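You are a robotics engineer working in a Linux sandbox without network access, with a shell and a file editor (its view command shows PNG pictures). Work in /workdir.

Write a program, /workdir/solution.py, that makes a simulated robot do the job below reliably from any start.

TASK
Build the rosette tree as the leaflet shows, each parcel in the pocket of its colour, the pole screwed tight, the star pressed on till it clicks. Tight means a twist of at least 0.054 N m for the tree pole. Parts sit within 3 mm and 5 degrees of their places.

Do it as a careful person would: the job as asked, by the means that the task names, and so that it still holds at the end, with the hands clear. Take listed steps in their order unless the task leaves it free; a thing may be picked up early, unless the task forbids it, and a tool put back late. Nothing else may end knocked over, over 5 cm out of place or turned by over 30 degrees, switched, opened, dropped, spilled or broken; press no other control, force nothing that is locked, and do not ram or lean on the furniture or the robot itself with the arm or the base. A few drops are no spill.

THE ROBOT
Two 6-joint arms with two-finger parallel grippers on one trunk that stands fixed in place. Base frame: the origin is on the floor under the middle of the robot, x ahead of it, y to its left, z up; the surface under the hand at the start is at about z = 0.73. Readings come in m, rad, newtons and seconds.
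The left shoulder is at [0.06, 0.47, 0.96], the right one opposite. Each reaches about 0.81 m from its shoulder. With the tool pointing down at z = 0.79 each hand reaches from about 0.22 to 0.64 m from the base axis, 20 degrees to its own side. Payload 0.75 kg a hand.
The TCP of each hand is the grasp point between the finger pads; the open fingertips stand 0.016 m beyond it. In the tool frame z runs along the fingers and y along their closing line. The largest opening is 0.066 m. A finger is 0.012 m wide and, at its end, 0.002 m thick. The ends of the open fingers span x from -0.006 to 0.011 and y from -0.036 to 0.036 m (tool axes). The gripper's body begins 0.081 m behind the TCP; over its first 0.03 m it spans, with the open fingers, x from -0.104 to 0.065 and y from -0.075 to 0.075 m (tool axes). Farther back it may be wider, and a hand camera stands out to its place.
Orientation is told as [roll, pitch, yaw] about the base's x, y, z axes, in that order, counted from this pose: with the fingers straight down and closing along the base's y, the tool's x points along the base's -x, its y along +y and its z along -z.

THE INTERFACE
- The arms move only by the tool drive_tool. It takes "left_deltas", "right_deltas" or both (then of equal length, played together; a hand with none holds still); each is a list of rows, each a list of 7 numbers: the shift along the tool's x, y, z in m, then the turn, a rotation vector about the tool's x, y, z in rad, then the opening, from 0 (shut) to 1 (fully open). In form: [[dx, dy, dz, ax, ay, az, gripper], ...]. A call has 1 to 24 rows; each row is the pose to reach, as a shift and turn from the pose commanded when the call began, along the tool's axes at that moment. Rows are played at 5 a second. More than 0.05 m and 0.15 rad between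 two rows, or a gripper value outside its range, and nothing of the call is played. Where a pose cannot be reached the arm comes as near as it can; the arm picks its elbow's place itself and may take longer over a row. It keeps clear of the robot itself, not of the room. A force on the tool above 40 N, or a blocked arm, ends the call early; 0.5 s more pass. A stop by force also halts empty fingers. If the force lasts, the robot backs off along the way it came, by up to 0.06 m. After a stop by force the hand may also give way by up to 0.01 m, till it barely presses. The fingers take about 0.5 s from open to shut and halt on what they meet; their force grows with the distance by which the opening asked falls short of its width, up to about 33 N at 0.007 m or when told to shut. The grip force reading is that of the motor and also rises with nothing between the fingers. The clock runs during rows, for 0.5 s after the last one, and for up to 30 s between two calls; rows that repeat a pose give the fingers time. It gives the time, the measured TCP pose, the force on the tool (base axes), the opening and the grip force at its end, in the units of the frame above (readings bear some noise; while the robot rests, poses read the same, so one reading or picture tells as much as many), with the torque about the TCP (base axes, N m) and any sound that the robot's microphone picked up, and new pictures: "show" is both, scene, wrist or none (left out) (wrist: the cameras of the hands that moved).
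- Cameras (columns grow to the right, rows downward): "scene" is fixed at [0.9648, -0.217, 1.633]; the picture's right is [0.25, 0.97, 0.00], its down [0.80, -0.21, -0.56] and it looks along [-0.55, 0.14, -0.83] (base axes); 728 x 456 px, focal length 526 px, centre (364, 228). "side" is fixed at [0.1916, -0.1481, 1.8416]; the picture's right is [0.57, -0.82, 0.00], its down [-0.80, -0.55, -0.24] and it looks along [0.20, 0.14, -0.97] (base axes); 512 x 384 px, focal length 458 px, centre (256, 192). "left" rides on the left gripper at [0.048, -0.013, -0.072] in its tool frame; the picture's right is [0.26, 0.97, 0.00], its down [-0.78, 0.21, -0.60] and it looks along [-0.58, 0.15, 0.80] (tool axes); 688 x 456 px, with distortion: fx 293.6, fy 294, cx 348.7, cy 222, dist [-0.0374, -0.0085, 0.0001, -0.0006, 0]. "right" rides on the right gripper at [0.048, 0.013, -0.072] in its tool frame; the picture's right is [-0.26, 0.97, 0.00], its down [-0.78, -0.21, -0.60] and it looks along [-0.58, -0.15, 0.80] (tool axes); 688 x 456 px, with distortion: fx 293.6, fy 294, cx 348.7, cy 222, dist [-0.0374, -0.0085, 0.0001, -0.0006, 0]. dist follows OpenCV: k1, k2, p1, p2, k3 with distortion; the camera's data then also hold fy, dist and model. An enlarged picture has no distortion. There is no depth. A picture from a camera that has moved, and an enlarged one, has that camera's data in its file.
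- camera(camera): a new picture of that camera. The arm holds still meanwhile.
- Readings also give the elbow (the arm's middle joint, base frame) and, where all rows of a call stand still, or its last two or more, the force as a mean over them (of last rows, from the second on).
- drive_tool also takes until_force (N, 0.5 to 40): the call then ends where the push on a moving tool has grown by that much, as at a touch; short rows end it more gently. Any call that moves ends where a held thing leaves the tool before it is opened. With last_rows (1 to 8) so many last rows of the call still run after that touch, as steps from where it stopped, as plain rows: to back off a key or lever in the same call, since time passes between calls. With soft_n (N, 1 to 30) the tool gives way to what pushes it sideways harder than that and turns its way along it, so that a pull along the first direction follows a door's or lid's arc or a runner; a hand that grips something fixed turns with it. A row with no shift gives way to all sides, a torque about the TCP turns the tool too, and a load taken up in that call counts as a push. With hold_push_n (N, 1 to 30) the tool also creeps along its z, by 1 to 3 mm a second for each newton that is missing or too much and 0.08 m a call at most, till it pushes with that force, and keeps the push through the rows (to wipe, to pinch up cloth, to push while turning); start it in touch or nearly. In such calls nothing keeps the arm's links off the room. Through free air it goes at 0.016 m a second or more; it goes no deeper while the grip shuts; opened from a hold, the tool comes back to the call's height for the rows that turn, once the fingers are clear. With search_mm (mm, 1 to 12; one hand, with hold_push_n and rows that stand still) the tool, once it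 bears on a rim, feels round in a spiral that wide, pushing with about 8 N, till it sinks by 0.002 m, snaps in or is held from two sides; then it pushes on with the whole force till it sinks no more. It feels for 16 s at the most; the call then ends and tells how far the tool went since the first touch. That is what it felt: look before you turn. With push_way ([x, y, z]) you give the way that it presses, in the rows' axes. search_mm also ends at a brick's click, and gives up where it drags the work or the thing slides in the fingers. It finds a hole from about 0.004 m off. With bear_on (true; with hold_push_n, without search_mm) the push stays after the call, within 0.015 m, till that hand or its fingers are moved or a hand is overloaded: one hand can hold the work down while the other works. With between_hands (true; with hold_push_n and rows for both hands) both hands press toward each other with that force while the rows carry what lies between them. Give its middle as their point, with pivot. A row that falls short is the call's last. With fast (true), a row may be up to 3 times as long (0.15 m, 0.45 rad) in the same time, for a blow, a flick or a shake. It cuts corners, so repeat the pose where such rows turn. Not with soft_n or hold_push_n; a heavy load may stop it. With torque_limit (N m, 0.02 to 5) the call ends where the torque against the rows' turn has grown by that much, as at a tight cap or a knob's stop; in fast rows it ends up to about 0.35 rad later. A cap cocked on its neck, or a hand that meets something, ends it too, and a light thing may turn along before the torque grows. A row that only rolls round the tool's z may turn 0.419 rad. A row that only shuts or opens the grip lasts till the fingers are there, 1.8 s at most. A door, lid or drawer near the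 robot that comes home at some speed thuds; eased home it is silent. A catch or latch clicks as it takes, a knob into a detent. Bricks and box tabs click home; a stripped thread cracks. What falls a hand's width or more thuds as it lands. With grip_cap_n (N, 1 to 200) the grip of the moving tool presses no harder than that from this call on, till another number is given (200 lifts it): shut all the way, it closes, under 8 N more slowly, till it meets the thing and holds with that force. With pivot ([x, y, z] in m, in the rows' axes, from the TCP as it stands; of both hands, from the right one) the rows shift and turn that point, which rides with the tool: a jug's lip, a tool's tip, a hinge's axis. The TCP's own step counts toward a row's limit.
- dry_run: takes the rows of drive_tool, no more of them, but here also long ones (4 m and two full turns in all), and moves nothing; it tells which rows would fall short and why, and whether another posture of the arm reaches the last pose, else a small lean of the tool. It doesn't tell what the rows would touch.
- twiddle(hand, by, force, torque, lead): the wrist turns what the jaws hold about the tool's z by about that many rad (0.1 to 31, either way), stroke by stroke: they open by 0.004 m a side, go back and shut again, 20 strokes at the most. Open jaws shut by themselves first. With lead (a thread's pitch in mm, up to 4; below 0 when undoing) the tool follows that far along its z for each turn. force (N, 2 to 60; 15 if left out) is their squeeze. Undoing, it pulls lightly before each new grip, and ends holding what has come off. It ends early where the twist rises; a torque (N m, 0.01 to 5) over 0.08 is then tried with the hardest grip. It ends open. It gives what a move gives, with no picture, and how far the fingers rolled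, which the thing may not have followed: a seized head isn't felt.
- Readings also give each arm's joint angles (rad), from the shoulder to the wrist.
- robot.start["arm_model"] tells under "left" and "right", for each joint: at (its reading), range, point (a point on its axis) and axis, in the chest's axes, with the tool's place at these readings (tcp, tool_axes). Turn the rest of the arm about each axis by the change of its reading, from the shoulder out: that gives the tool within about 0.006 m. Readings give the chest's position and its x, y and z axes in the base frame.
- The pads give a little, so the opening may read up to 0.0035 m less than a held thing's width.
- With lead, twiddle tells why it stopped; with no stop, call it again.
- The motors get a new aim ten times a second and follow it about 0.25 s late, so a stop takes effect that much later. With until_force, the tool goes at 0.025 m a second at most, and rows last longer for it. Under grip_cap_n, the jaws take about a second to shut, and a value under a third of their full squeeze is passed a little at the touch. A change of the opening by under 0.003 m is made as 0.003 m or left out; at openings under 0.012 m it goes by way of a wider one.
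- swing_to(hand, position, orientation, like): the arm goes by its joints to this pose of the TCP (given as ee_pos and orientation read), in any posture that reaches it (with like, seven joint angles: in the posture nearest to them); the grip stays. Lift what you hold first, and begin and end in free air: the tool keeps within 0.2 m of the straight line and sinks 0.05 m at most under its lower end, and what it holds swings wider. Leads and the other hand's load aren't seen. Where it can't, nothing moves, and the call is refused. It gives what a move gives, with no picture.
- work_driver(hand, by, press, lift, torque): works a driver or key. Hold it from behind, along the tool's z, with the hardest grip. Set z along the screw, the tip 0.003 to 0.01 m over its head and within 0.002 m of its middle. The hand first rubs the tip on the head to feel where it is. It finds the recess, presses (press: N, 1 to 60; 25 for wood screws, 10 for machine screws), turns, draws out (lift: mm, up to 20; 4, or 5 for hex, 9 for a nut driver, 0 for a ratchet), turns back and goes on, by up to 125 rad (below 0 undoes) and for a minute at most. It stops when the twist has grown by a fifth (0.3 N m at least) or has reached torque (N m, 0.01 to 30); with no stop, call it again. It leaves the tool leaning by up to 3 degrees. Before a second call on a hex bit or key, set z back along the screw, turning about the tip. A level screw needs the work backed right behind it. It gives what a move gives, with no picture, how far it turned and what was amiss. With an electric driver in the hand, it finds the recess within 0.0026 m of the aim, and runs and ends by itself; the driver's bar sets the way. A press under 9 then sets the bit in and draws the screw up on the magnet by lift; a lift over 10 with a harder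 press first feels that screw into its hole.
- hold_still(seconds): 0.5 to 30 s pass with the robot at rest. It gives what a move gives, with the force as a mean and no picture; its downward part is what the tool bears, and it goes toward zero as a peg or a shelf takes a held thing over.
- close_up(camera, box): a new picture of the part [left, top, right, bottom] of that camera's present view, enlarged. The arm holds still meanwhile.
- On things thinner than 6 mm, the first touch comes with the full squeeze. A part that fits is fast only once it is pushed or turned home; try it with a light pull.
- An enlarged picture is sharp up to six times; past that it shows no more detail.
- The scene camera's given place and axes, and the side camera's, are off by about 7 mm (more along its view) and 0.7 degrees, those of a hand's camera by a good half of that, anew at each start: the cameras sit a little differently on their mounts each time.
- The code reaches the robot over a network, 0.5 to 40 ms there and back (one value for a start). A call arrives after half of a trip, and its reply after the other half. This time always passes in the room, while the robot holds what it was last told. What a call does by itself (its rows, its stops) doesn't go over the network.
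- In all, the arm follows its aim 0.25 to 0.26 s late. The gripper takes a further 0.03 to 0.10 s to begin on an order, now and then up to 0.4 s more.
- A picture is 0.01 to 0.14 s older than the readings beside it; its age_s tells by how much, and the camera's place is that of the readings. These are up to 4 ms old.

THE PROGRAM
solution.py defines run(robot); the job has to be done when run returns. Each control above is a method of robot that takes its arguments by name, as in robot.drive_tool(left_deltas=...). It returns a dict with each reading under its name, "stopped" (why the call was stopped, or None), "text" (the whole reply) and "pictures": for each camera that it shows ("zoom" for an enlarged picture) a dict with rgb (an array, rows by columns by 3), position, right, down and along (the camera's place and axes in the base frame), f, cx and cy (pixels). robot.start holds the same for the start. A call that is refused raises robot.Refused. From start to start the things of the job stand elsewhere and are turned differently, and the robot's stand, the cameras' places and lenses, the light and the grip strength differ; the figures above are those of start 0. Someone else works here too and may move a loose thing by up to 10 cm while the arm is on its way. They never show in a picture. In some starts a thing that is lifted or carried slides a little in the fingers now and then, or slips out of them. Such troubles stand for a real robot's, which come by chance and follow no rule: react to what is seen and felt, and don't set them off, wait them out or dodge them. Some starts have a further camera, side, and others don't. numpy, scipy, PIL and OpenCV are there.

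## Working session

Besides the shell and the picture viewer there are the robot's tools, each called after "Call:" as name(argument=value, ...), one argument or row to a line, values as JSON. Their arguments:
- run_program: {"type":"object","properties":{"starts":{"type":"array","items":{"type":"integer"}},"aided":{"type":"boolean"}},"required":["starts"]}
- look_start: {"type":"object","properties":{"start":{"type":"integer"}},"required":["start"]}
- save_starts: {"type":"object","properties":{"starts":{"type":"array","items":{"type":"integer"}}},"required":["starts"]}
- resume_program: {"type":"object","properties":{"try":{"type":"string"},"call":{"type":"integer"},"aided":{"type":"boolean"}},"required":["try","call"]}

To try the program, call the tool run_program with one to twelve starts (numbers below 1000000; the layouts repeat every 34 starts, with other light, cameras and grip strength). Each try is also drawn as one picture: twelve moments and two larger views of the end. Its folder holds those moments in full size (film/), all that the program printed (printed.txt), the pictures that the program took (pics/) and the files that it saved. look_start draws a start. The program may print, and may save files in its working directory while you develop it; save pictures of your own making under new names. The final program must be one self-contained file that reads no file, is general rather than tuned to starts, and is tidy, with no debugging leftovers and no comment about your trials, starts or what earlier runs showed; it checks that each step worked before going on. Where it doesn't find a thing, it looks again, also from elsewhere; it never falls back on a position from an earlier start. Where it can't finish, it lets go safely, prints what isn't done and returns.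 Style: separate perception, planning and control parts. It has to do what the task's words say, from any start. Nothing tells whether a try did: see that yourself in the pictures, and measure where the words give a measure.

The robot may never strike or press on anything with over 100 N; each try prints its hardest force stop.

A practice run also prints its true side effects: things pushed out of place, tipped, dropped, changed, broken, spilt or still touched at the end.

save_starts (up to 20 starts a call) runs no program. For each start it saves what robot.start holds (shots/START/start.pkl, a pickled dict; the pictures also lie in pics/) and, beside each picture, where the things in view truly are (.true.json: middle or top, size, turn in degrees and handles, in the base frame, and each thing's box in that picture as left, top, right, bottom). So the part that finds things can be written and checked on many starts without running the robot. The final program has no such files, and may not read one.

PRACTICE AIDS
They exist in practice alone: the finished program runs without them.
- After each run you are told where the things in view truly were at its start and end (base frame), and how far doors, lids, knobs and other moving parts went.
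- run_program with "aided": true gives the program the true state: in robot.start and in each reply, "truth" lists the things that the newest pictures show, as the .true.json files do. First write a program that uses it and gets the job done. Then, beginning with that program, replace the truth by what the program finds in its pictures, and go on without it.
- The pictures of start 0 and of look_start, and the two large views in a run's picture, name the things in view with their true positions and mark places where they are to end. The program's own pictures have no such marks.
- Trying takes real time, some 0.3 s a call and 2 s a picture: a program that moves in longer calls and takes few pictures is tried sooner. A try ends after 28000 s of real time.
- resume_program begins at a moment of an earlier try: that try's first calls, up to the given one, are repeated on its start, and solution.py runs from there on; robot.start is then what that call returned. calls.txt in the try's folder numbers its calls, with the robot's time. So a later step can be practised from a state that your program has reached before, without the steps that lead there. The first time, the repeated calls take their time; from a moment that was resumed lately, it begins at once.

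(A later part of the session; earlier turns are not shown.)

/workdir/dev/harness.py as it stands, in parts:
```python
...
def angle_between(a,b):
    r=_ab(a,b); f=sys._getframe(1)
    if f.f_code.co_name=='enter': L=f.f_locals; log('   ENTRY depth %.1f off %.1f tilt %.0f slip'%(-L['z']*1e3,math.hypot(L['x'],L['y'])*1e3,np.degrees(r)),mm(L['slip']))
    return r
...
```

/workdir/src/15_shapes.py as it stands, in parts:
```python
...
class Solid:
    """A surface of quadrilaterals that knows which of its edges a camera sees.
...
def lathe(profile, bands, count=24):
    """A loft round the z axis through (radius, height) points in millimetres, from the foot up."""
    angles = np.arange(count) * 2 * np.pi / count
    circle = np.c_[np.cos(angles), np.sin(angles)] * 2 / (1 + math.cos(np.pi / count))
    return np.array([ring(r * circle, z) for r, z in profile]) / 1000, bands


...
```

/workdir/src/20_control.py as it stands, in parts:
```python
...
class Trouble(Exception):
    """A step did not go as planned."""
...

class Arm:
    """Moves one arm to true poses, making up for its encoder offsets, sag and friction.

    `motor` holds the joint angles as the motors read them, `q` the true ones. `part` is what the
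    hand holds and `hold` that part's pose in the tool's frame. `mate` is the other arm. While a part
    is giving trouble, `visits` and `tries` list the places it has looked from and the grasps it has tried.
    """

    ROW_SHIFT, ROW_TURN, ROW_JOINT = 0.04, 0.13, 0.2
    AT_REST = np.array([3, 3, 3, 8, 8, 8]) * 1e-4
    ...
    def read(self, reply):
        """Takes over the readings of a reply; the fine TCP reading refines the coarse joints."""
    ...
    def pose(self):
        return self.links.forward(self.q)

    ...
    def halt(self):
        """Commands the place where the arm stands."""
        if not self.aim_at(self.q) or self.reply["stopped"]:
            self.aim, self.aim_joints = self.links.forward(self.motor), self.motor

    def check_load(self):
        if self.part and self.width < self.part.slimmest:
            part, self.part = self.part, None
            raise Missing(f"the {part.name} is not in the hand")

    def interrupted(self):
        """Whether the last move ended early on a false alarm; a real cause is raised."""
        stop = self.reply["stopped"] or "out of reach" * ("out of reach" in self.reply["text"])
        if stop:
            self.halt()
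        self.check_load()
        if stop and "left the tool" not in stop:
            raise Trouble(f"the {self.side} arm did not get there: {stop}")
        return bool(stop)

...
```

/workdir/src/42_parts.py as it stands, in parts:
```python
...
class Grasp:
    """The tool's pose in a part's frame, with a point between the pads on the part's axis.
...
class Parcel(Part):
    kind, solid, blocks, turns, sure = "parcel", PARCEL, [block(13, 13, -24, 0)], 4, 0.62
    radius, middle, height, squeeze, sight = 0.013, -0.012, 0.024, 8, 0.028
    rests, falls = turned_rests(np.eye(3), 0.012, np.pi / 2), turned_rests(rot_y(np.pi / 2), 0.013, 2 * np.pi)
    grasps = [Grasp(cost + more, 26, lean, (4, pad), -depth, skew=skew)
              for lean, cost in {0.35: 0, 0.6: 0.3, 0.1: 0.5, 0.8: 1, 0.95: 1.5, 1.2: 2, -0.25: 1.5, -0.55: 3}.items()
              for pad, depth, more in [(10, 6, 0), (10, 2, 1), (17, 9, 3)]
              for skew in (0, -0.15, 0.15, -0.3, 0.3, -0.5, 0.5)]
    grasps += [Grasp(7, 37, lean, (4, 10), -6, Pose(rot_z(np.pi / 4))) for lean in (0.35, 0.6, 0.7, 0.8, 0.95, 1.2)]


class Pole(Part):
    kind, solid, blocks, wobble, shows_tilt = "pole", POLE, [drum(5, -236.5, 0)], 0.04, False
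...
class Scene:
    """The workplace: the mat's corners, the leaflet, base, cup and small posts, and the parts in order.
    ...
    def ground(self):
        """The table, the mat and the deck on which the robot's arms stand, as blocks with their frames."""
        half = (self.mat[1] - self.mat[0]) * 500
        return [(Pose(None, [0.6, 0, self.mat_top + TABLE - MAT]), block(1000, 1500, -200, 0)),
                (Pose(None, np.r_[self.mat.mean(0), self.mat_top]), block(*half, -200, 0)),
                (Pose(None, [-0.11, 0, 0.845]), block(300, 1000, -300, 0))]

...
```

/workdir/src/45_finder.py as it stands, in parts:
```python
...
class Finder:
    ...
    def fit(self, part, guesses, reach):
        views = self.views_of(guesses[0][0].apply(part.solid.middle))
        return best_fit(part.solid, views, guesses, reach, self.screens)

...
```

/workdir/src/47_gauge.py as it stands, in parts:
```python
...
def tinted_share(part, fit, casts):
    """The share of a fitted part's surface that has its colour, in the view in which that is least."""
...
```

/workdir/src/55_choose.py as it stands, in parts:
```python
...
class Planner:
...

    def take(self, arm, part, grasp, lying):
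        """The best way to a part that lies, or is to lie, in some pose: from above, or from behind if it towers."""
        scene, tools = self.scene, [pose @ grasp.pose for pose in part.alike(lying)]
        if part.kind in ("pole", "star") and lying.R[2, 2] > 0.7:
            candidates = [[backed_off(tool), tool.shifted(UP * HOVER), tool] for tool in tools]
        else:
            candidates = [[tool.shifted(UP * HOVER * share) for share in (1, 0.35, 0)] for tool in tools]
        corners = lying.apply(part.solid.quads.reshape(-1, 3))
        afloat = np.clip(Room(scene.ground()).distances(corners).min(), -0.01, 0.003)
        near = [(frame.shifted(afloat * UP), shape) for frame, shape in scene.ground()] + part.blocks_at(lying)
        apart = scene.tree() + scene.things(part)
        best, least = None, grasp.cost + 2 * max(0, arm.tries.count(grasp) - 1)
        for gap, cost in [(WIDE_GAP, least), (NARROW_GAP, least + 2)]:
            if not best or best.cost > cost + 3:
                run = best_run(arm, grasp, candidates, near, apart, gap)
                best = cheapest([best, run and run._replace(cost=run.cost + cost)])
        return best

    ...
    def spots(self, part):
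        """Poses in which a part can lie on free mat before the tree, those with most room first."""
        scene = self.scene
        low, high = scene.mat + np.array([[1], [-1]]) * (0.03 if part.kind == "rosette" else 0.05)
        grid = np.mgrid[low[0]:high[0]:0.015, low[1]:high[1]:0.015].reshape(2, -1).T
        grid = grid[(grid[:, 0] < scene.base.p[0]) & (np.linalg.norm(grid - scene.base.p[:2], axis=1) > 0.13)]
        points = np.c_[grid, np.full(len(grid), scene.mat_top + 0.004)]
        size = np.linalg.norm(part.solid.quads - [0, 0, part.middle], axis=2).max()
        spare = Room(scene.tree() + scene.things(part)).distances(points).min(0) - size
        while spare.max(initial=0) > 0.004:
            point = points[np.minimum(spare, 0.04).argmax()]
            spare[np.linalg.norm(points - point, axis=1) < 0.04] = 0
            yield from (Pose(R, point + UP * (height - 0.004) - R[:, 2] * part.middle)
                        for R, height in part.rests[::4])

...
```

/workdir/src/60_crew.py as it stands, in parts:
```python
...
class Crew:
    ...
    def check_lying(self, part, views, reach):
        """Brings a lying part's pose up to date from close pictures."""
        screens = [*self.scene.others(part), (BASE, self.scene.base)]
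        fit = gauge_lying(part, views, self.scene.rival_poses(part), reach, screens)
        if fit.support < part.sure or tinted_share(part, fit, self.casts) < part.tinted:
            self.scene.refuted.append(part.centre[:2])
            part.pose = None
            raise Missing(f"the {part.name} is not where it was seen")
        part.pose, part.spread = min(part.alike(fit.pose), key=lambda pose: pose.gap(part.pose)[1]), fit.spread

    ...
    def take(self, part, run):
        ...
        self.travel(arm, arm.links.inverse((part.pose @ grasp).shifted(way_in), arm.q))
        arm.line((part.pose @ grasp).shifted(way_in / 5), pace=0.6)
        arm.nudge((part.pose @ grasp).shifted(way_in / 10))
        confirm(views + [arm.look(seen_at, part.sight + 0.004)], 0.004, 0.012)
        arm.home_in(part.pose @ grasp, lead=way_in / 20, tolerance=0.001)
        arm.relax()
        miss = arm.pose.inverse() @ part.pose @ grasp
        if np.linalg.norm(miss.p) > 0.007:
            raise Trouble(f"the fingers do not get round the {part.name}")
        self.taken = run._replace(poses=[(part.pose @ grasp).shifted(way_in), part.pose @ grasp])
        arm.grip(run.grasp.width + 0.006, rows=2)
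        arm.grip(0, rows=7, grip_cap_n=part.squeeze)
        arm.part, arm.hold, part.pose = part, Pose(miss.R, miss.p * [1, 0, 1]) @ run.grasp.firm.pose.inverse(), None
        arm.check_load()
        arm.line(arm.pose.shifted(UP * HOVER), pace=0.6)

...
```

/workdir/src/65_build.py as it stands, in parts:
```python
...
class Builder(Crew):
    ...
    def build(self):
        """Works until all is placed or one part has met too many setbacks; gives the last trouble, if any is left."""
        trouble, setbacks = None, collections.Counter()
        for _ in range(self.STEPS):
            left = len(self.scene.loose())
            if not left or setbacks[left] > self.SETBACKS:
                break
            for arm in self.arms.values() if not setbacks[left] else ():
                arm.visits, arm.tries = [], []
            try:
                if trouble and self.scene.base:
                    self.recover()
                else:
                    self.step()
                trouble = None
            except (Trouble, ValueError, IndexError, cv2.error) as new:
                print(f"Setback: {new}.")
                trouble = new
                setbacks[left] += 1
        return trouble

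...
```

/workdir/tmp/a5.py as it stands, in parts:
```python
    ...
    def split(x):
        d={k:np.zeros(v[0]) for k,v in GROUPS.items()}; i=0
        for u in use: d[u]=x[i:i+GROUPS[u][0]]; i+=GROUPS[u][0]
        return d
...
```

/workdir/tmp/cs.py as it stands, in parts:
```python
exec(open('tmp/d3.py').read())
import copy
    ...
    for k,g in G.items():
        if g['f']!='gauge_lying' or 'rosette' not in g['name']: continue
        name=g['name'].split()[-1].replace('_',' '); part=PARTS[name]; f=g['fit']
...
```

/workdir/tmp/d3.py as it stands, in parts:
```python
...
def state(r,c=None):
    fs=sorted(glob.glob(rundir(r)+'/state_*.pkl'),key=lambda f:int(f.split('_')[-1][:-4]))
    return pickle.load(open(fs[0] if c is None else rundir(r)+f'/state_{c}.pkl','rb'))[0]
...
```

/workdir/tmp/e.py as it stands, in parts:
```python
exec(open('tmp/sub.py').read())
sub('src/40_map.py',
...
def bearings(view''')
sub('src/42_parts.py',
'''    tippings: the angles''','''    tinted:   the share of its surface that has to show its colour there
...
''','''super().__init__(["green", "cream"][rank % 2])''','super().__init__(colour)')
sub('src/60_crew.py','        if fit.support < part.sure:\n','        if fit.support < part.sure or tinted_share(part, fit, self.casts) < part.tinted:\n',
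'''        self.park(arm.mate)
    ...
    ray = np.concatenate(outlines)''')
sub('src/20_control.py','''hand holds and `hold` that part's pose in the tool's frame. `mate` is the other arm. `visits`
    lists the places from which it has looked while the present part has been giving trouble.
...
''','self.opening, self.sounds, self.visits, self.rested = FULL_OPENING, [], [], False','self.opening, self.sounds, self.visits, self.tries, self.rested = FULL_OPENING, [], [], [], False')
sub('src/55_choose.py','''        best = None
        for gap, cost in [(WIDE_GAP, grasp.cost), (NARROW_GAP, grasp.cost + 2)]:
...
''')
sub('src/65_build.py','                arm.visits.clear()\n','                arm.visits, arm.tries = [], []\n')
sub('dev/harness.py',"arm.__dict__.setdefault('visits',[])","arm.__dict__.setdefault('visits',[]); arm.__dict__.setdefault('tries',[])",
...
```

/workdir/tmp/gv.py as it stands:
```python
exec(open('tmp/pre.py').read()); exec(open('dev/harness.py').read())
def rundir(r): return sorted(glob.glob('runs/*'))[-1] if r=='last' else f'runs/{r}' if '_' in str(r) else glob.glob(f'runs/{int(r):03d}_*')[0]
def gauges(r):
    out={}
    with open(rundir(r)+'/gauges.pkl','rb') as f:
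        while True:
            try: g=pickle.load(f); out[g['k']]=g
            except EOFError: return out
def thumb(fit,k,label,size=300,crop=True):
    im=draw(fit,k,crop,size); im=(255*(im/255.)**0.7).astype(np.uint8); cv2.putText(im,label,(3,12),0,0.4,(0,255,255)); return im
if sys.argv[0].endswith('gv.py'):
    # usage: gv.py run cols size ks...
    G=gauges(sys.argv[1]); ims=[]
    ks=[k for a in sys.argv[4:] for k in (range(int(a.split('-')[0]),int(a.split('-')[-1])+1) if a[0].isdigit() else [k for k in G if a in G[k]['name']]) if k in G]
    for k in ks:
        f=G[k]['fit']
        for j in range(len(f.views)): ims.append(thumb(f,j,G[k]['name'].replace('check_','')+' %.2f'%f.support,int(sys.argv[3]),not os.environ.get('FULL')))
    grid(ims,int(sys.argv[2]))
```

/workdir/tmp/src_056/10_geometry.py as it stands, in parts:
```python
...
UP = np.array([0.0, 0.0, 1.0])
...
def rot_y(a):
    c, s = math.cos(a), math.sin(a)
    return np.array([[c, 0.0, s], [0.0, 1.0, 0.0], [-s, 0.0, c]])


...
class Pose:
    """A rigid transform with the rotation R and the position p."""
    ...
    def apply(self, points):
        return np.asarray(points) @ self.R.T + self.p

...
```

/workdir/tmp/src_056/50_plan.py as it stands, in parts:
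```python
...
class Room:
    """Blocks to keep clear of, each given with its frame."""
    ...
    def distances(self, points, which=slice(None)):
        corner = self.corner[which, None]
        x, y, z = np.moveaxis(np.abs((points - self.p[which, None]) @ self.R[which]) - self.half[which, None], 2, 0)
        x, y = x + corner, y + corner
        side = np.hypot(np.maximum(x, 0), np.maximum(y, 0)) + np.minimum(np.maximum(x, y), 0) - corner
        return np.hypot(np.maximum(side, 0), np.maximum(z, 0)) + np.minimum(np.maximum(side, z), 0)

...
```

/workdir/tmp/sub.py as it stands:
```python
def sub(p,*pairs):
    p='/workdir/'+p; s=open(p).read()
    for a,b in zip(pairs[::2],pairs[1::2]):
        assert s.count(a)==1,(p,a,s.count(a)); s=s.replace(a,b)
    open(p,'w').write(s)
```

```bash
cd /workdir && cat > tmp/sunk.py <<'E'
exec(open('tmp/d3.py').read())
PARTS={p.name:p for p in Scene().parts}
WALL=Solid(lathe([(11,-10),(11,-1)],["wood"]))
class P: pass
for r in sys.argv[1:]:
    b=state(r); G=gauges(r); out=[]
    for k,g in G.items():
        if g['f']!='gauge_lying' or 'rosette' not in g['name']: continue
        name=g['name'].split()[-1].replace('_',' '); part=PARTS[name]; f=g['fit']
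        if f.support<part.sure or f.pose.p[2]>0.8: continue
        sunk=Room(b.scene.ground()).distances(f.pose.apply(part.solid.quads.reshape(-1,3))).min()
        p=P(); p.solid=WALL; p.colour='wood'
        w=tinted_share(p,f,b.casts); p.colour=part.colour; c=tinted_share(p,f,b.casts)
        out.append('%d%s:%.0f/%.2f/%.2f'%(k,part.colour[0],sunk*1000,w,c))
    print(r,' '.join(out))
E
OMP_NUM_THREADS=1 timeout 500 python3 tmp/sunk.py 061_start140 061_start147 061_start154 055_start70 055_start71 055_start81 055_start83 055_start84 055_start85 055_start87 060_start153 060_start150; sed -n 1,60p src/40_map.py
```

```text
061_start140 77g:1/0.83/0.08 78g:1/0.77/0.08 80g:-0/0.83/0.08 81g:4/0.72/0.13 82g:3/0.59/0.09 85g:11/0.72/0.10 86g:10/0.63/0.07 105c:-1/0.98/0.95 106c:-0/0.91/0.89 128g:1/0.82/0.07 129g:0/0.72/0.04 149c:2/0.98/0.95 150c:2/0.95/0.93 170g:0/0.82/0.04 171g:-1/0.79/0.02 174g:-6/0.49/0.46 175g:-7/0.37/0.46 178g:-13/0.47/0.51 182g:-13/0.43/0.53 186g:-14/0.44/0.54 190g:-14/0.46/0.51 194g:-14/0.46/0.51 198g:-15/0.47/0.48
061_start147 73g:1/0.81/0.08 74g:1/0.73/0.06 77g:1/0.83/0.04 78g:1/0.80/0.06 95c:1/0.98/0.94 96c:1/0.94/0.90 115g:0/0.80/0.11 116g:0/0.81/0.03 139c:-0/0.96/0.92 140c:-0/0.95/0.91 164g:-1/0.84/0.05 165g:-2/0.87/0.02 184c:-0/0.96/0.93 185c:-0/0.83/0.78 206g:-2/0.82/0.05 207g:-3/0.77/0.02 210g:-15/0.52/0.34 211g:-16/0.51/0.40 212g:-15/0.29/0.40 222g:-16/0.44/0.51
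061_start154 110g:1/0.83/0.09 111g:1/0.80/0.09 131c:-1/0.98/0.93 132c:-1/0.88/0.83 150g:0/0.81/0.10 151g:0/0.81/0.00 174c:1/0.98/0.89 175c:1/0.86/0.77 197g:-1/0.84/0.05 198g:-1/0.85/0.00 201g:-20/0.54/0.40 202g:-21/0.45/0.46 203g:-20/0.43/0.47 204g:-21/0.44/0.46 205g:-20/0.52/0.40 206g:-20/0.45/0.43 207g:-21/0.51/0.42 208g:-20/0.41/0.47 209g:-22/0.47/0.44 210g:-22/0.47/0.44 211g:-23/0.55/0.24 212g:-23/0.48/0.43 213g:-20/0.47/0.46 214g:-20/0.45/0.46 215g:-21/0.47/0.43
055_start70 75g:1/0.82/0.07 76g:1/0.76/0.09 98c:-1/0.98/0.93 99c:-1/0.86/0.82 118g:1/0.81/0.08 119g:1/0.79/0.04 137c:0/0.97/0.92 138c:-0/0.87/0.82 157g:-0/0.83/0.06 158g:-1/0.81/0.02 178c:1/0.96/0.90 179c:1/0.83/0.78 201g:0/0.84/0.07 202g:-0/0.83/0.02
055_start71 69g:1/0.82/0.09 70g:1/0.77/0.10 87c:-0/0.98/0.93 88c:-0/0.86/0.82 106g:0/0.84/0.06 107g:-1/0.74/0.04 129c:0/0.97/0.93 130c:1/0.84/0.79 152g:-0/0.84/0.07 153g:-1/0.76/0.01 171c:1/0.97/0.91 172c:1/0.92/0.88 193g:0/0.85/0.07 194g:-1/0.88/0.01
055_start81 68g:0/0.80/0.12 69g:-0/0.74/0.01 89c:1/0.97/0.96 90c:1/0.85/0.83 110g:1/0.82/0.07 111g:0/0.74/0.05 131c:-1/0.97/0.96 132c:-0/0.83/0.79 151g:1/0.82/0.08 152g:1/0.71/0.04 172c:-1/0.97/0.96 173c:-1/0.91/0.89 196g:0/0.86/0.05 197g:0/0.86/0.01
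055_start83 68g:1/0.81/0.10 69g:-0/0.75/0.01 89c:0/0.97/0.93 90c:1/0.87/0.84 110g:1/0.84/0.08 111g:0/0.79/0.08 131c:2/0.82/0.87 133c:-0/0.96/0.92 134c:-0/0.74/0.70 153g:0/0.82/0.10 154g:0/0.77/0.07 175c:-2/0.98/0.92 176c:-2/0.92/0.87 195g:-1/0.85/0.09 196g:-0/0.85/0.02
055_start84 71g:-0/0.82/0.05 72g:0/0.76/0.08 93c:0/0.99/0.94 94c:1/0.88/0.87 113g:1/0.82/0.06 114g:0/0.74/0.03 133c:0/0.98/0.94 134c:1/0.83/0.79 154g:1/0.86/0.03 155g:1/0.82/0.01 176c:-1/0.97/0.93 177c:-0/0.81/0.76 197g:0/0.86/0.04 198g:1/0.00/0.00 199g:0/0.84/0.05 200g:0/0.80/0.03
055_start85 68g:2/0.80/0.11 69g:1/0.79/0.00 94c:-1/0.99/0.96 95c:1/0.97/0.95 116g:1/0.81/0.07 117g:0/0.76/0.03 138c:1/0.97/0.95 139c:1/0.92/0.90 159g:1/0.84/0.05 160g:1/0.80/0.02 182c:-0/0.98/0.93 183c:-1/0.79/0.75 205g:-0/0.85/0.04 206g:-1/0.83/0.00
055_start87 64g:-0/0.81/0.09 65g:-0/0.81/0.08 83c:-1/0.98/0.94 84c:-0/0.91/0.88 104g:1/0.82/0.07 105g:1/0.79/0.03 124c:1/0.97/0.93 125c:1/0.82/0.80 143g:1/0.84/0.05 144g:1/0.76/0.03 162c:-0/0.97/0.93 163c:-1/0.95/0.92 181g:-0/0.85/0.04 182g:-1/0.88/0.00
060_start153 81g:1/0.79/0.11 82g:-1/0.80/0.04 110c:-1/0.99/0.94 111c:1/0.95/0.93 136g:0/0.81/0.08 137g:-0/0.75/0.04 140g:-0/0.84/0.05 141g:-0/0.78/0.04 161c:0/0.97/0.95 162c:-0/0.87/0.84 182g:0/0.84/0.07 183g:-0/0.84/0.03 186g:0/0.81/0.07 187g:-0/0.75/0.04 207c:-1/0.98/0.93 208c:-1/0.90/0.84 229g:-1/0.86/0.04 230g:-1/0.84/0.00
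060_start150 40g:0/0.79/0.08 41g:0/0.75/0.04 43g:-1/0.78/0.10 83g:-0/0.82/0.08 84g:-0/0.79/0.08 92g:0/0.80/0.05 93g:-0/0.75/0.05 110c:1/0.98/0.94 111c:-2/0.92/0.89 135g:-1/0.75/0.10 136g:-1/0.70/0.05 157c:-0/0.96/0.94 158c:-1/0.84/0.81
# =============================================================================================
# Perception: colours on and over the table
# =============================================================================================

def colour_cast(views):
    """One camera's colour cast, as logarithms, from the grey mat that fills the table's middle."""
    middle = np.stack(np.meshgrid(np.linspace(0.35, 0.6, 40), np.linspace(-0.25, 0.1, 60), MAT), -1)[:, :, 0]
    colours = []
    for view in views:
        pixels = view.project(middle)
        colours.append(sample(view.rgb, pixels)[sample(clear_share(view), pixels) > 127])
    colours = np.log(np.concatenate(colours) + 6.0)
    return np.median(colours - colours[:, 1:2], 0).astype(np.float32)


def margins(view, screens):
    """How far each pixel is from the picture's border and from some screens."""
    clear = np.pad(np.ones((view.size[1] - 2, view.size[0] - 2), np.uint8), 1)
    for solid, pose in screens:
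        quads = pose.apply(solid.quads)
        ahead = ((quads - view.pose.p) @ view.pose.R[:, 2] > 0.005).all(1)
        for quad in view.project(quads[ahead]):
            cv2.fillConvexPoly(clear, quad.astype(np.int32), 0)
    return cv2.distanceTransform(clear, cv2.DIST_L2, 3)


def clear_share(view, screens=()):
    """An image that fades from 255 to 0 towards the picture's border and towards what screens it."""
    return np.uint8(255 * np.clip((margins(view, [*view.screens, *screens]) - 4) / 40, 0, 1) ** 2)


def kernel(radius, inner=-1):
    """Offsets, as complex numbers, and weights that average over a disc or a ring of cells."""
    steps = np.arange(-int(radius), int(radius) + 1)
    offsets = steps[:, None] + 1j * steps
    within = (abs(offsets) <= radius) & (abs(offsets) > inner)
    return offsets, (within / within.sum()).astype(np.float32)


def mean_within(image, radius, inner=-1):
    return cv2.filter2D(image, -1, kernel(radius, inner)[1])


def closed(share):
    """A share of some colour with narrow gaps, such as ribbons, filled in."""
    return cv2.morphologyEx(share, cv2.MORPH_CLOSE, np.ones((7, 7)))


def logarithms(view, grey):
    """A picture's colours as logarithms, counted from those of the mat."""
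    return cv2.LUT(view.rgb, np.float32(np.log(np.arange(256) + 6)[None, :, None] - grey))


class Colours:
    """An image of such logarithms. `tint` has red over green as its real and blue over green as its imaginary part."""

    TINTS = {"red": 0.8 + 0.08j, "blue": -0.27 + 0.46j, "green": -0.6 - 0.3j, "gold": 0.27 - 0.9j,
             "brown": 0.31 - 0.28j, "wood": 0.15 - 0.21j, "cream": 0.11 - 0.2j}
    SHADES = {"brown": (-0.3, -0.7), "cream": (-0.65, -0.45)}
```

```bash
cd /workdir && cat > tmp/sunk.py <<'E'
exec(open('tmp/d3.py').read())
PARTS={p.name:p for p in Scene().parts}
for r in sys.argv[1:]:
    b=state(r); G=gauges(r); out=[]; allv=[]
    for k,g in G.items():
        if g['f']!='gauge_lying': continue
        name=g['name'].split()[-1].replace('_',' '); part=PARTS[name]; f=g['fit']
        if f.support<part.sure or f.pose.p[2]>0.8: continue
        least=min(h for _,h in part.rests+part.falls)
        sunk=Room(b.scene.ground()).distances(f.pose.apply([[0,0,part.middle]])).min()-least
        allv.append(sunk)
        if sunk<-0.0025: out.append('%d%s:%.1f'%(k,name.replace(' ','_'),sunk*1000))
    print(r,len(allv),' '.join(out))
E
OMP_NUM_THREADS=1 timeout 550 python3 tmp/sunk.py 061_start140 061_start147 061_start152 061_start154 $(ls runs | grep -E '^(055|056|060)_'); cat src/50_plan.py | sed -n 1,60p
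```

```text
061_start140 54 174small_green_rosette:-6.1 175small_green_rosette:-6.6 178small_green_rosette:-12.5 182small_green_rosette:-13.2 186small_green_rosette:-13.4 190small_green_rosette:-13.8 194small_green_rosette:-13.9 198small_green_rosette:-14.0
061_start147 54 207tiny_green_rosette:-2.5 222tiny_green_rosette:-13.1
061_start152 11 
061_start154 53 202small_green_rosette:-2.5
# =============================================================================================
# Planning: free room and routes
# =============================================================================================

class Room:
    """Blocks to keep clear of, each given with its frame."""

    def __init__(self, blocks):
        poses = [frame @ middle for frame, (middle, _, _) in blocks]
        self.R, self.p = np.array([pose.R for pose in poses]), np.array([pose.p for pose in poses])
        self.half, self.corner = (np.array([shape[k] for _, shape in blocks]) for k in (1, 2))

    def distances(self, points, which=slice(None)):
        corner = self.corner[which, None]
        x, y, z = np.moveaxis(np.abs((points - self.p[which, None]) @ self.R[which]) - self.half[which, None], 2, 0)
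        x, y = x + corner, y + corner
        side = np.hypot(np.maximum(x, 0), np.maximum(y, 0)) + np.minimum(np.maximum(x, y), 0) - corner
        return np.hypot(np.maximum(side, 0), np.maximum(z, 0)) + np.minimum(np.maximum(side, z), 0)

    def clearance(self, balls):
        """The least distance of any ball, given as place and radius, from any block."""
        rough = (self.distances(balls[::17, :3]) - balls[::17, 3]).min(1)
        return (self.distances(balls[:, :3], rough < rough.min() + 0.035) - balls[:, 3]).min()


class Figure:
    """An arm's hand at some opening, with its load, as balls that grow with their distance from the fingertips."""

    def __init__(self, arm, opening, loaded=False):
        self.arm = arm
        points = [arm.body_points, fingers(opening).cloud(0.006)]
        if loaded and arm.part:
            points.append(arm.hold.apply(arm.part.solid.cloud(0.009)))
        points = np.concatenate(points)
        self.balls = np.c_[points, 0.035 * np.maximum(np.linalg.norm(points - [0, 0, 0.012], axis=1) - 0.025, 0)]

    def at(self, q):
        elbow, wrist, tool, _ = self.arm.links.chain(q)
        forearm = np.c_[np.linspace(wrist, elbow, 18), np.full(18, 0.04)]
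        return np.r_[forearm, np.c_[tool.apply(self.balls[:, :3]), self.balls[:, 3]]]


def arm_blocks(arm, q):
    """An arm as an obstacle for the other one."""
    elbow, wrist, tool, _ = arm.links.chain(q)
    return [(tool, block(35, 60, -75, 17, 25)), (tool @ Pose(None, [-0.024, 0, 0]), block(90, 75, -230, -70, 30)),
            (Pose(rot_between(UP, unit(elbow - wrist)), wrist), drum(45, -30, 330))]


def joint_runs(links, poses):
    """The joint angles along some poses, for each posture of the wrist that gets through them all."""
    for roll in (0.0, np.pi):
        run = [np.full(6, roll)]
        for pose in poses:
            run.append(links.inverse(pose, run[-1]))
            if run[-1] is None:
                return
        run = np.array(run[1:])
        if links.within_limits(run) and (np.abs(np.diff(run, axis=0)) < 1).all():
            yield runTraceback (most recent call last):
  File "/workdir/tmp/sunk.py", line 7, in <module>
    name=g['name'].split()[-1].replace('_',' '); part=PARTS[name]; f=g['fit']
                                                      ~~~~~^^^^^^
KeyError: 'wooden pole'
```

```bash
cd /workdir && cat > tmp/sunk.py <<'E'
exec(open('tmp/d3.py').read())
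PARTS={p.name:p for p in Scene().parts}
for r in sys.argv[1:]:
  try:
    b=state(r); G=gauges(r); out=[]; allv=[]
    for k,g in G.items():
        if g['f']!='gauge_lying' or 'rosette' not in g['name']: continue
        name=g['name'].split()[-1].replace('_',' '); part=PARTS[name]; f=g['fit']
        if f.support<part.sure or f.pose.p[2]>0.8: continue
        sunk=Room(b.scene.ground()).distances(f.pose.apply(part.solid.quads.reshape(-1,3))).min()
        tilt=angle_between(f.pose.R[:,2],UP)
        allv.append(sunk)
        if sunk<-0.003 or tilt>0.05: out.append('%d%s:%.1f/%.2f'%(k,name.split()[0],sunk*1000,tilt))
    print(r,len(allv),' '.join(out),flush=True)
  except Exception as e: print(r,'ERR',repr(e)[:60])
E
OMP_NUM_THREADS=1 timeout 550 python3 tmp/sunk.py $(ls runs | grep -E '^(05[0-9]|060)_')
```

```text
050_start14 ERR FileNotFoundError(2, 'No such file or directory')
051_start14 0 
052_start14 0 
053_start14 0 
054_start18 14 153small:-0.4/0.13 154small:-1.7/0.14
054_start4 17 
054_start6 19 170little:0.5/0.15 171little:1.0/0.15
054_start7 17 88huge:-1.2/0.14 89huge:0.2/0.14 150small:0.1/0.18 151small:-0.1/0.19
055_start70 14 
055_start71 14 69giant:0.7/0.12 70giant:1.0/0.12 171little:0.6/0.18 172little:0.6/0.18 193tiny:0.1/0.21 194tiny:-0.7/0.21
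055_start73 0 
055_start76 17 96huge:-0.4/0.13 97huge:-0.4/0.13 238tiny:-1.0/0.26 239tiny:-0.8/0.25
055_start77 14 83huge:2.1/0.10 84huge:2.2/0.09 153small:0.8/0.16 154small:0.6/0.16
055_start81 14 
055_start83 15 131medium:1.9/0.36 175little:-1.8/0.25 176little:-1.7/0.24 195tiny:-0.6/0.24 196tiny:-0.5/0.24
055_start84 16 93huge:0.1/0.15 94huge:1.4/0.14
055_start85 14 
055_start87 14 162little:-0.1/0.17 163little:-0.6/0.18
056_start104 4 
056_start107 4 3huge:-2.1/0.13 4huge:-0.7/0.13
056_start110 4 3tiny:0.1/0.27 4tiny:0.3/0.25
056_start113 4 3small:-0.1/0.17 4small:0.2/0.17
057_start73 0 
058_start71 ERR FileNotFoundError(2, 'No such file or directory')
059_start71 0 
060_start138 8 
060_start145 14 96huge:1.1/0.10 97huge:1.2/0.09 170small:-0.8/0.18 171small:-2.0/0.17
060_start150 13 
060_start153 18 140large:-0.2/0.08 141large:-0.3/0.08
```

```bash
cd /workdir && cat tmp/sub.py dev/resume.sh && cat > tmp/e1.py <<'E'
exec(open('tmp/sub.py').read())
sub('src/20_control.py','''class Arm:
    """Moves''','''class Blocked(Trouble):
    """A hand has run into something."""


class Arm:
    """Moves''','''            raise Trouble(f"the {self.side} arm did not get there: {stop}")''',
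'''            raise (Blocked if self.reply["stopped"] else Trouble)(f"the {self.side} arm did not get there: {stop}")''')
E
grep -rh "did not get there" runs/05[4-9]*/printed.txt runs/06*/printed.txt | cut -c1-200 | sed 's/[0-9.]\+/#/g' | sort | uniq -c; grep -c "do not get round" runs/05[4-9]*/printed.txt runs/06*/printed.txt | grep -v ':0'
```

```text
def sub(p,*pairs):
    p='/workdir/'+p; s=open(p).read()
    for a,b in zip(pairs[::2],pairs[1::2]):
        assert s.count(a)==1,(p,a,s.count(a)); s=s.replace(a,b)
    open(p,'w').write(s)
#!/bin/bash
# usage: resume.sh try call [maxtime] [more dev files]
cd /workdir; f=/workdir/runs/$1/state_$2.pkl; echo "RESUME='$f'; MAXTIME=${3:-7200}" > tmp/res.py; shift; shift; shift
dev/build.sh dev/harness.py tmp/res.py "$@"; ls $f
      1 ## T: the right arm did not get there: out of reach
      1 Setback: the right arm did not get there: stopped (right hand): the force on the tool passed its limit at # N (the readings are from after the stop); the commanded pose is now the measured one#
     18 Setback: the right arm did not get there: stopped in row # (right hand): the force on the tool passed its limit at # N (the readings are from after the stop); the commanded pose is now the measured o
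runs/060_start138/printed.txt:1
runs/060_start150/printed.txt:1
runs/061_start154/printed.txt:1
```

```bash
cd /workdir && cat > tmp/e1.py <<'E'
exec(open('tmp/sub.py').read())
sub('src/20_control.py','''class Arm:
    """Moves''','''class Blocked(Trouble):
    """A hand has run into something."""


class Arm:
    """Moves''','''        stop = self.reply["stopped"] or "out of reach" * ("out of reach" in self.reply["text"])
        if stop:
            self.halt()
        self.check_load()
        if stop and "left the tool" not in stop:
            raise Trouble(f"the {self.side} arm did not get there: {stop}")
        return bool(stop)''',
'''        stop, short = self.reply["stopped"], "out of reach" in self.reply["text"]
        if stop or short:
            self.halt()
        self.check_load()
        if stop and "left the tool" not in stop:
            raise Blocked(f"the {self.side} arm did not get there: {stop}")
        if short and not stop:
            raise Trouble(f"a pose is out of the {self.side} arm's reach")
        return bool(stop)''')
sub('src/60_crew.py','''raise Trouble(f"the fingers do not get round''','''raise Blocked(f"the fingers do not get round''',
'''        if fit.support < part.sure or tinted_share(part, fit, self.casts) < part.tinted:
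''','''        overturned = part.kind == "rosette" and self.planner.afloat(part, fit.pose) < -0.005
        if overturned or fit.support < part.sure or tinted_share(part, fit, self.casts) < part.tinted:
''','''is not where it was seen")
        part.pose, part.spread = min(''','''does not lie as it was seen")
        part.pose, part.spread = min(''')
sub('src/65_build.py','''                setbacks[left] += 1''','''                setbacks[left] += 4 if isinstance(new, Blocked) else 1''')
sub('src/55_choose.py','''    def take(self, arm, part, grasp, lying):''','''    def afloat(self, part, pose):
        """How far a part in some pose is over the ground."""
        return Room(self.scene.ground()).distances(pose.apply(part.solid.quads.reshape(-1, 3))).min()

    def take(self, arm, part, grasp, lying):''','''        corners = lying.apply(part.solid.quads.reshape(-1, 3))
        afloat = np.clip(Room(scene.ground()).distances(corners).min(), -0.01, 0.003)
''','''        afloat = np.clip(self.afloat(part, lying), -0.01, 0.003)
''','''        """Poses in which a part can lie on free mat before the tree, those with most room first."""
        scene = self.scene
''','''        """Poses in which a part can lie on free mat before the tree, those with most room first.

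        A parcel that is upside down is righted in two goes, the first of which lays it on its side.
        """
        scene, overturned = self.scene, part.kind == "parcel" and part.pose and part.pose.R[2, 2] < -0.5
''','''                        for R, height in part.rests[::4])''','''                        for R, height in (part.falls if overturned else part.rests)[::4])''')
sub('src/42_parts.py','''for lean in (0.35, 0.6, 0.7, 0.8, 0.95, 1.2)]
''','''for lean in (0.35, 0.6, 0.7, 0.8, 0.95, 1.2)]
    grasps += [Grasp(5, 26, lean, (4, 10), -6, Pose(rot_y(np.pi), -0.024 * UP), exact=False)
               for lean in (0.8, 0.95, -0.55, -0.7)]
''')
E
python3 tmp/e1.py && dev/build.sh && cat tmp/mock.py | head -60; ls runs/061_start152 | head -50; cat runs/061_start152/printed.txt | cut -c1-200 | head -60
```

```text
exec(open('tmp/d3.py').read())
cv2.setNumThreads(1)
# logic and planner dry run with a perfect robot
class MF:
    def __init__(s,pose,spread=None): s.pose=pose; s.support=0.9; s.spread=[.004]*6
def _move(a,q): a.motor=np.array(q); a.aim_joints=a.motor; a.aim=a.links.forward(a.motor); N[0]+=1
def _play(a,c,**o):
    _move(a,c[-1]); a.width=a.opening if a.opening else 0.02
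    a.squeeze=33
    a.sounds.append('snap')
Arm.play=_play; Arm.lag=lambda a,q,w:np.zeros(6)
def _aim(a,q): _move(a,q); return True
Arm.aim_at=_aim; Arm.interrupted=lambda a:False
def _look(a,*k): N[0]+=1; v=types.SimpleNamespace(screens=[],pose=a.camera_at(a.pose).pose,tool=a.pose); v.moved=lambda c:v; return v
Arm.look=_look
anchored_on_base=lambda v,*a:v; bearings=lambda *a:Pose()
gauge=lambda s,v,p,*a:MF(p); gauge_held=gauge_crosswise=gauge; gauge_shown=lambda part,v,p,*a:(p,0.9); gauge_gap=lambda *a:0.0
tinted_share=lambda *a:1; gauge_lying=lambda part,*a:MF(part.pose)
Builder.seek_on_tree=lambda s,p:None
Builder.survey=lambda s,parts:(_ for _ in ()).throw(KeyboardInterrupt())
_re=Builder.run_errand
def re_(b,e):
    out.append('%s%s:%s%.0f%s'%(e.part.name[:3],e.part.kind[:1],e.take.arm.side[0].upper(),e.cost,'*' if e.spot else '')); _re(b,e)
checkpoint=lambda *a:None; log=lambda *a:None
Builder.run_errand=re_
def _t(s,*a):
    Exception.__init__(s,*a)
    out.append('T<%s>'%a[0])
Trouble.__init__=_t
_ts=Planner.twin_stroke
def ts(p):
    t0=time.process_time(); r=_ts(p); print('   twin',p.scene.base.p[:2],[(x.arm.side,'%.1f l%.2f n%d'%(x.cost,x.grasp.lean,len(x.poses)-2),round(np.degrees(math.atan2(x.poses[1].R[1,2],x.poses[1].R[0,2]))),'%.2f'%x.poses[1].p[2]) for x in r],'%.1fs'%(time.process_time()-t0)); return r
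Planner.twin_stroke=ts
_pw=Builder.post_watcher
def pw(b,run,tools,targets,*k):
    S=_pw(b,run,tools,targets,*k); w=run.arm.mate; p=targets[0][1].p
    c=[w.camera_at(w.links.forward(q)).pose.p-p for q in S]
    (W if targets[0][0] is POLE_TOP else WF).append([round(np.degrees(angle_between(c[0]*[1,1,0],c[1]*[1,1,0])))]+[round(np.linalg.norm(x)*100) for x in c])
    return S
Builder.post_watcher=pw
def fresh(old):
    s=Scene()
    for k in 'mat leaflet base cup posts'.split(): setattr(s,k,getattr(old,k))
    left=list(old.parts)
    for p in s.parts:
        o=next(o for o in left if o.name.replace('wooden','wood')==p.name); left.remove(o); p.pose,p.spread=o.pose,o.spread
    return s
_route=route
def route(f,room,s,g,*m,**k):
    if k: out.append("Tm%.3f"%k['margin'])
    try: return _route(f,room,s,g,*m,**k)
    except Trouble:
        pickle.dump((b,f,room,s,g),open("tmp/route.pkl","wb")); out.append("T"+traceback.extract_stack()[-3].name+traceback.extract_stack()[-4].name); raise
_tr=Builder.travel
def tr(b,arm,goal):
    q0=arm.q.copy(); path=[q0]; sw=Arm.swing
    def swing(a,q): path.append(np.array(q)); sw(a,q)
    Arm.swing=swing
    try: _tr(b,arm,goal)
    finally: Arm.swing=sw
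calls.log
calls.txt
film
film.png
gauges.pkl
log.txt
nudges.pkl
pics
printed.txt
solution.py
state_110.pkl
state_133.pkl
state_260.pkl
state_277.pkl
state_298.pkl
state_318.pkl
state_94.pkl
survey_1084.pkl
survey_1180.pkl
survey_1278.pkl
survey_1376.pkl
survey_1456.pkl
survey_1542.pkl
survey_1640.pkl
survey_1738.pkl
survey_1810.pkl
survey_260.pkl
survey_438.pkl
survey_520.pkl
survey_600.pkl
survey_698.pkl
survey_796.pkl
survey_888.pkl
survey_94.pkl
survey_986.pkl
Setback: DROPPED red parcel.
Setback: there is no way to bring the red parcel.
Setback: there is no way to bring the red parcel.
Setback: there is no way to bring the red parcel.
Setback: there is no way to bring the red parcel.
Setback: there is no way to bring the red parcel.
Setback: there is no way to bring the red parcel.
Setback: there is no way to bring the red parcel.
Setback: there is no way to bring the red parcel.
Setback: there is no way to bring the red parcel.
Setback: there is no way to bring the red parcel.
Setback: there is no way to bring the red parcel.
Setback: there is no way to bring the red parcel.
Setback: there is no way to bring the red parcel.
Setback: there is no way to bring the red parcel.
Setback: there is no way to bring the red parcel.
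Setback: there is no way to bring the red parcel.
Setback: there is no way to bring the red parcel.
Not done (there is no way to bring the red parcel); not in place: red parcel, wood pole, brown trunk, giant green rosette, red bead, huge cream rosette, red bead, large green rosette, red bead, medium
calls 1810 real 2364s
```

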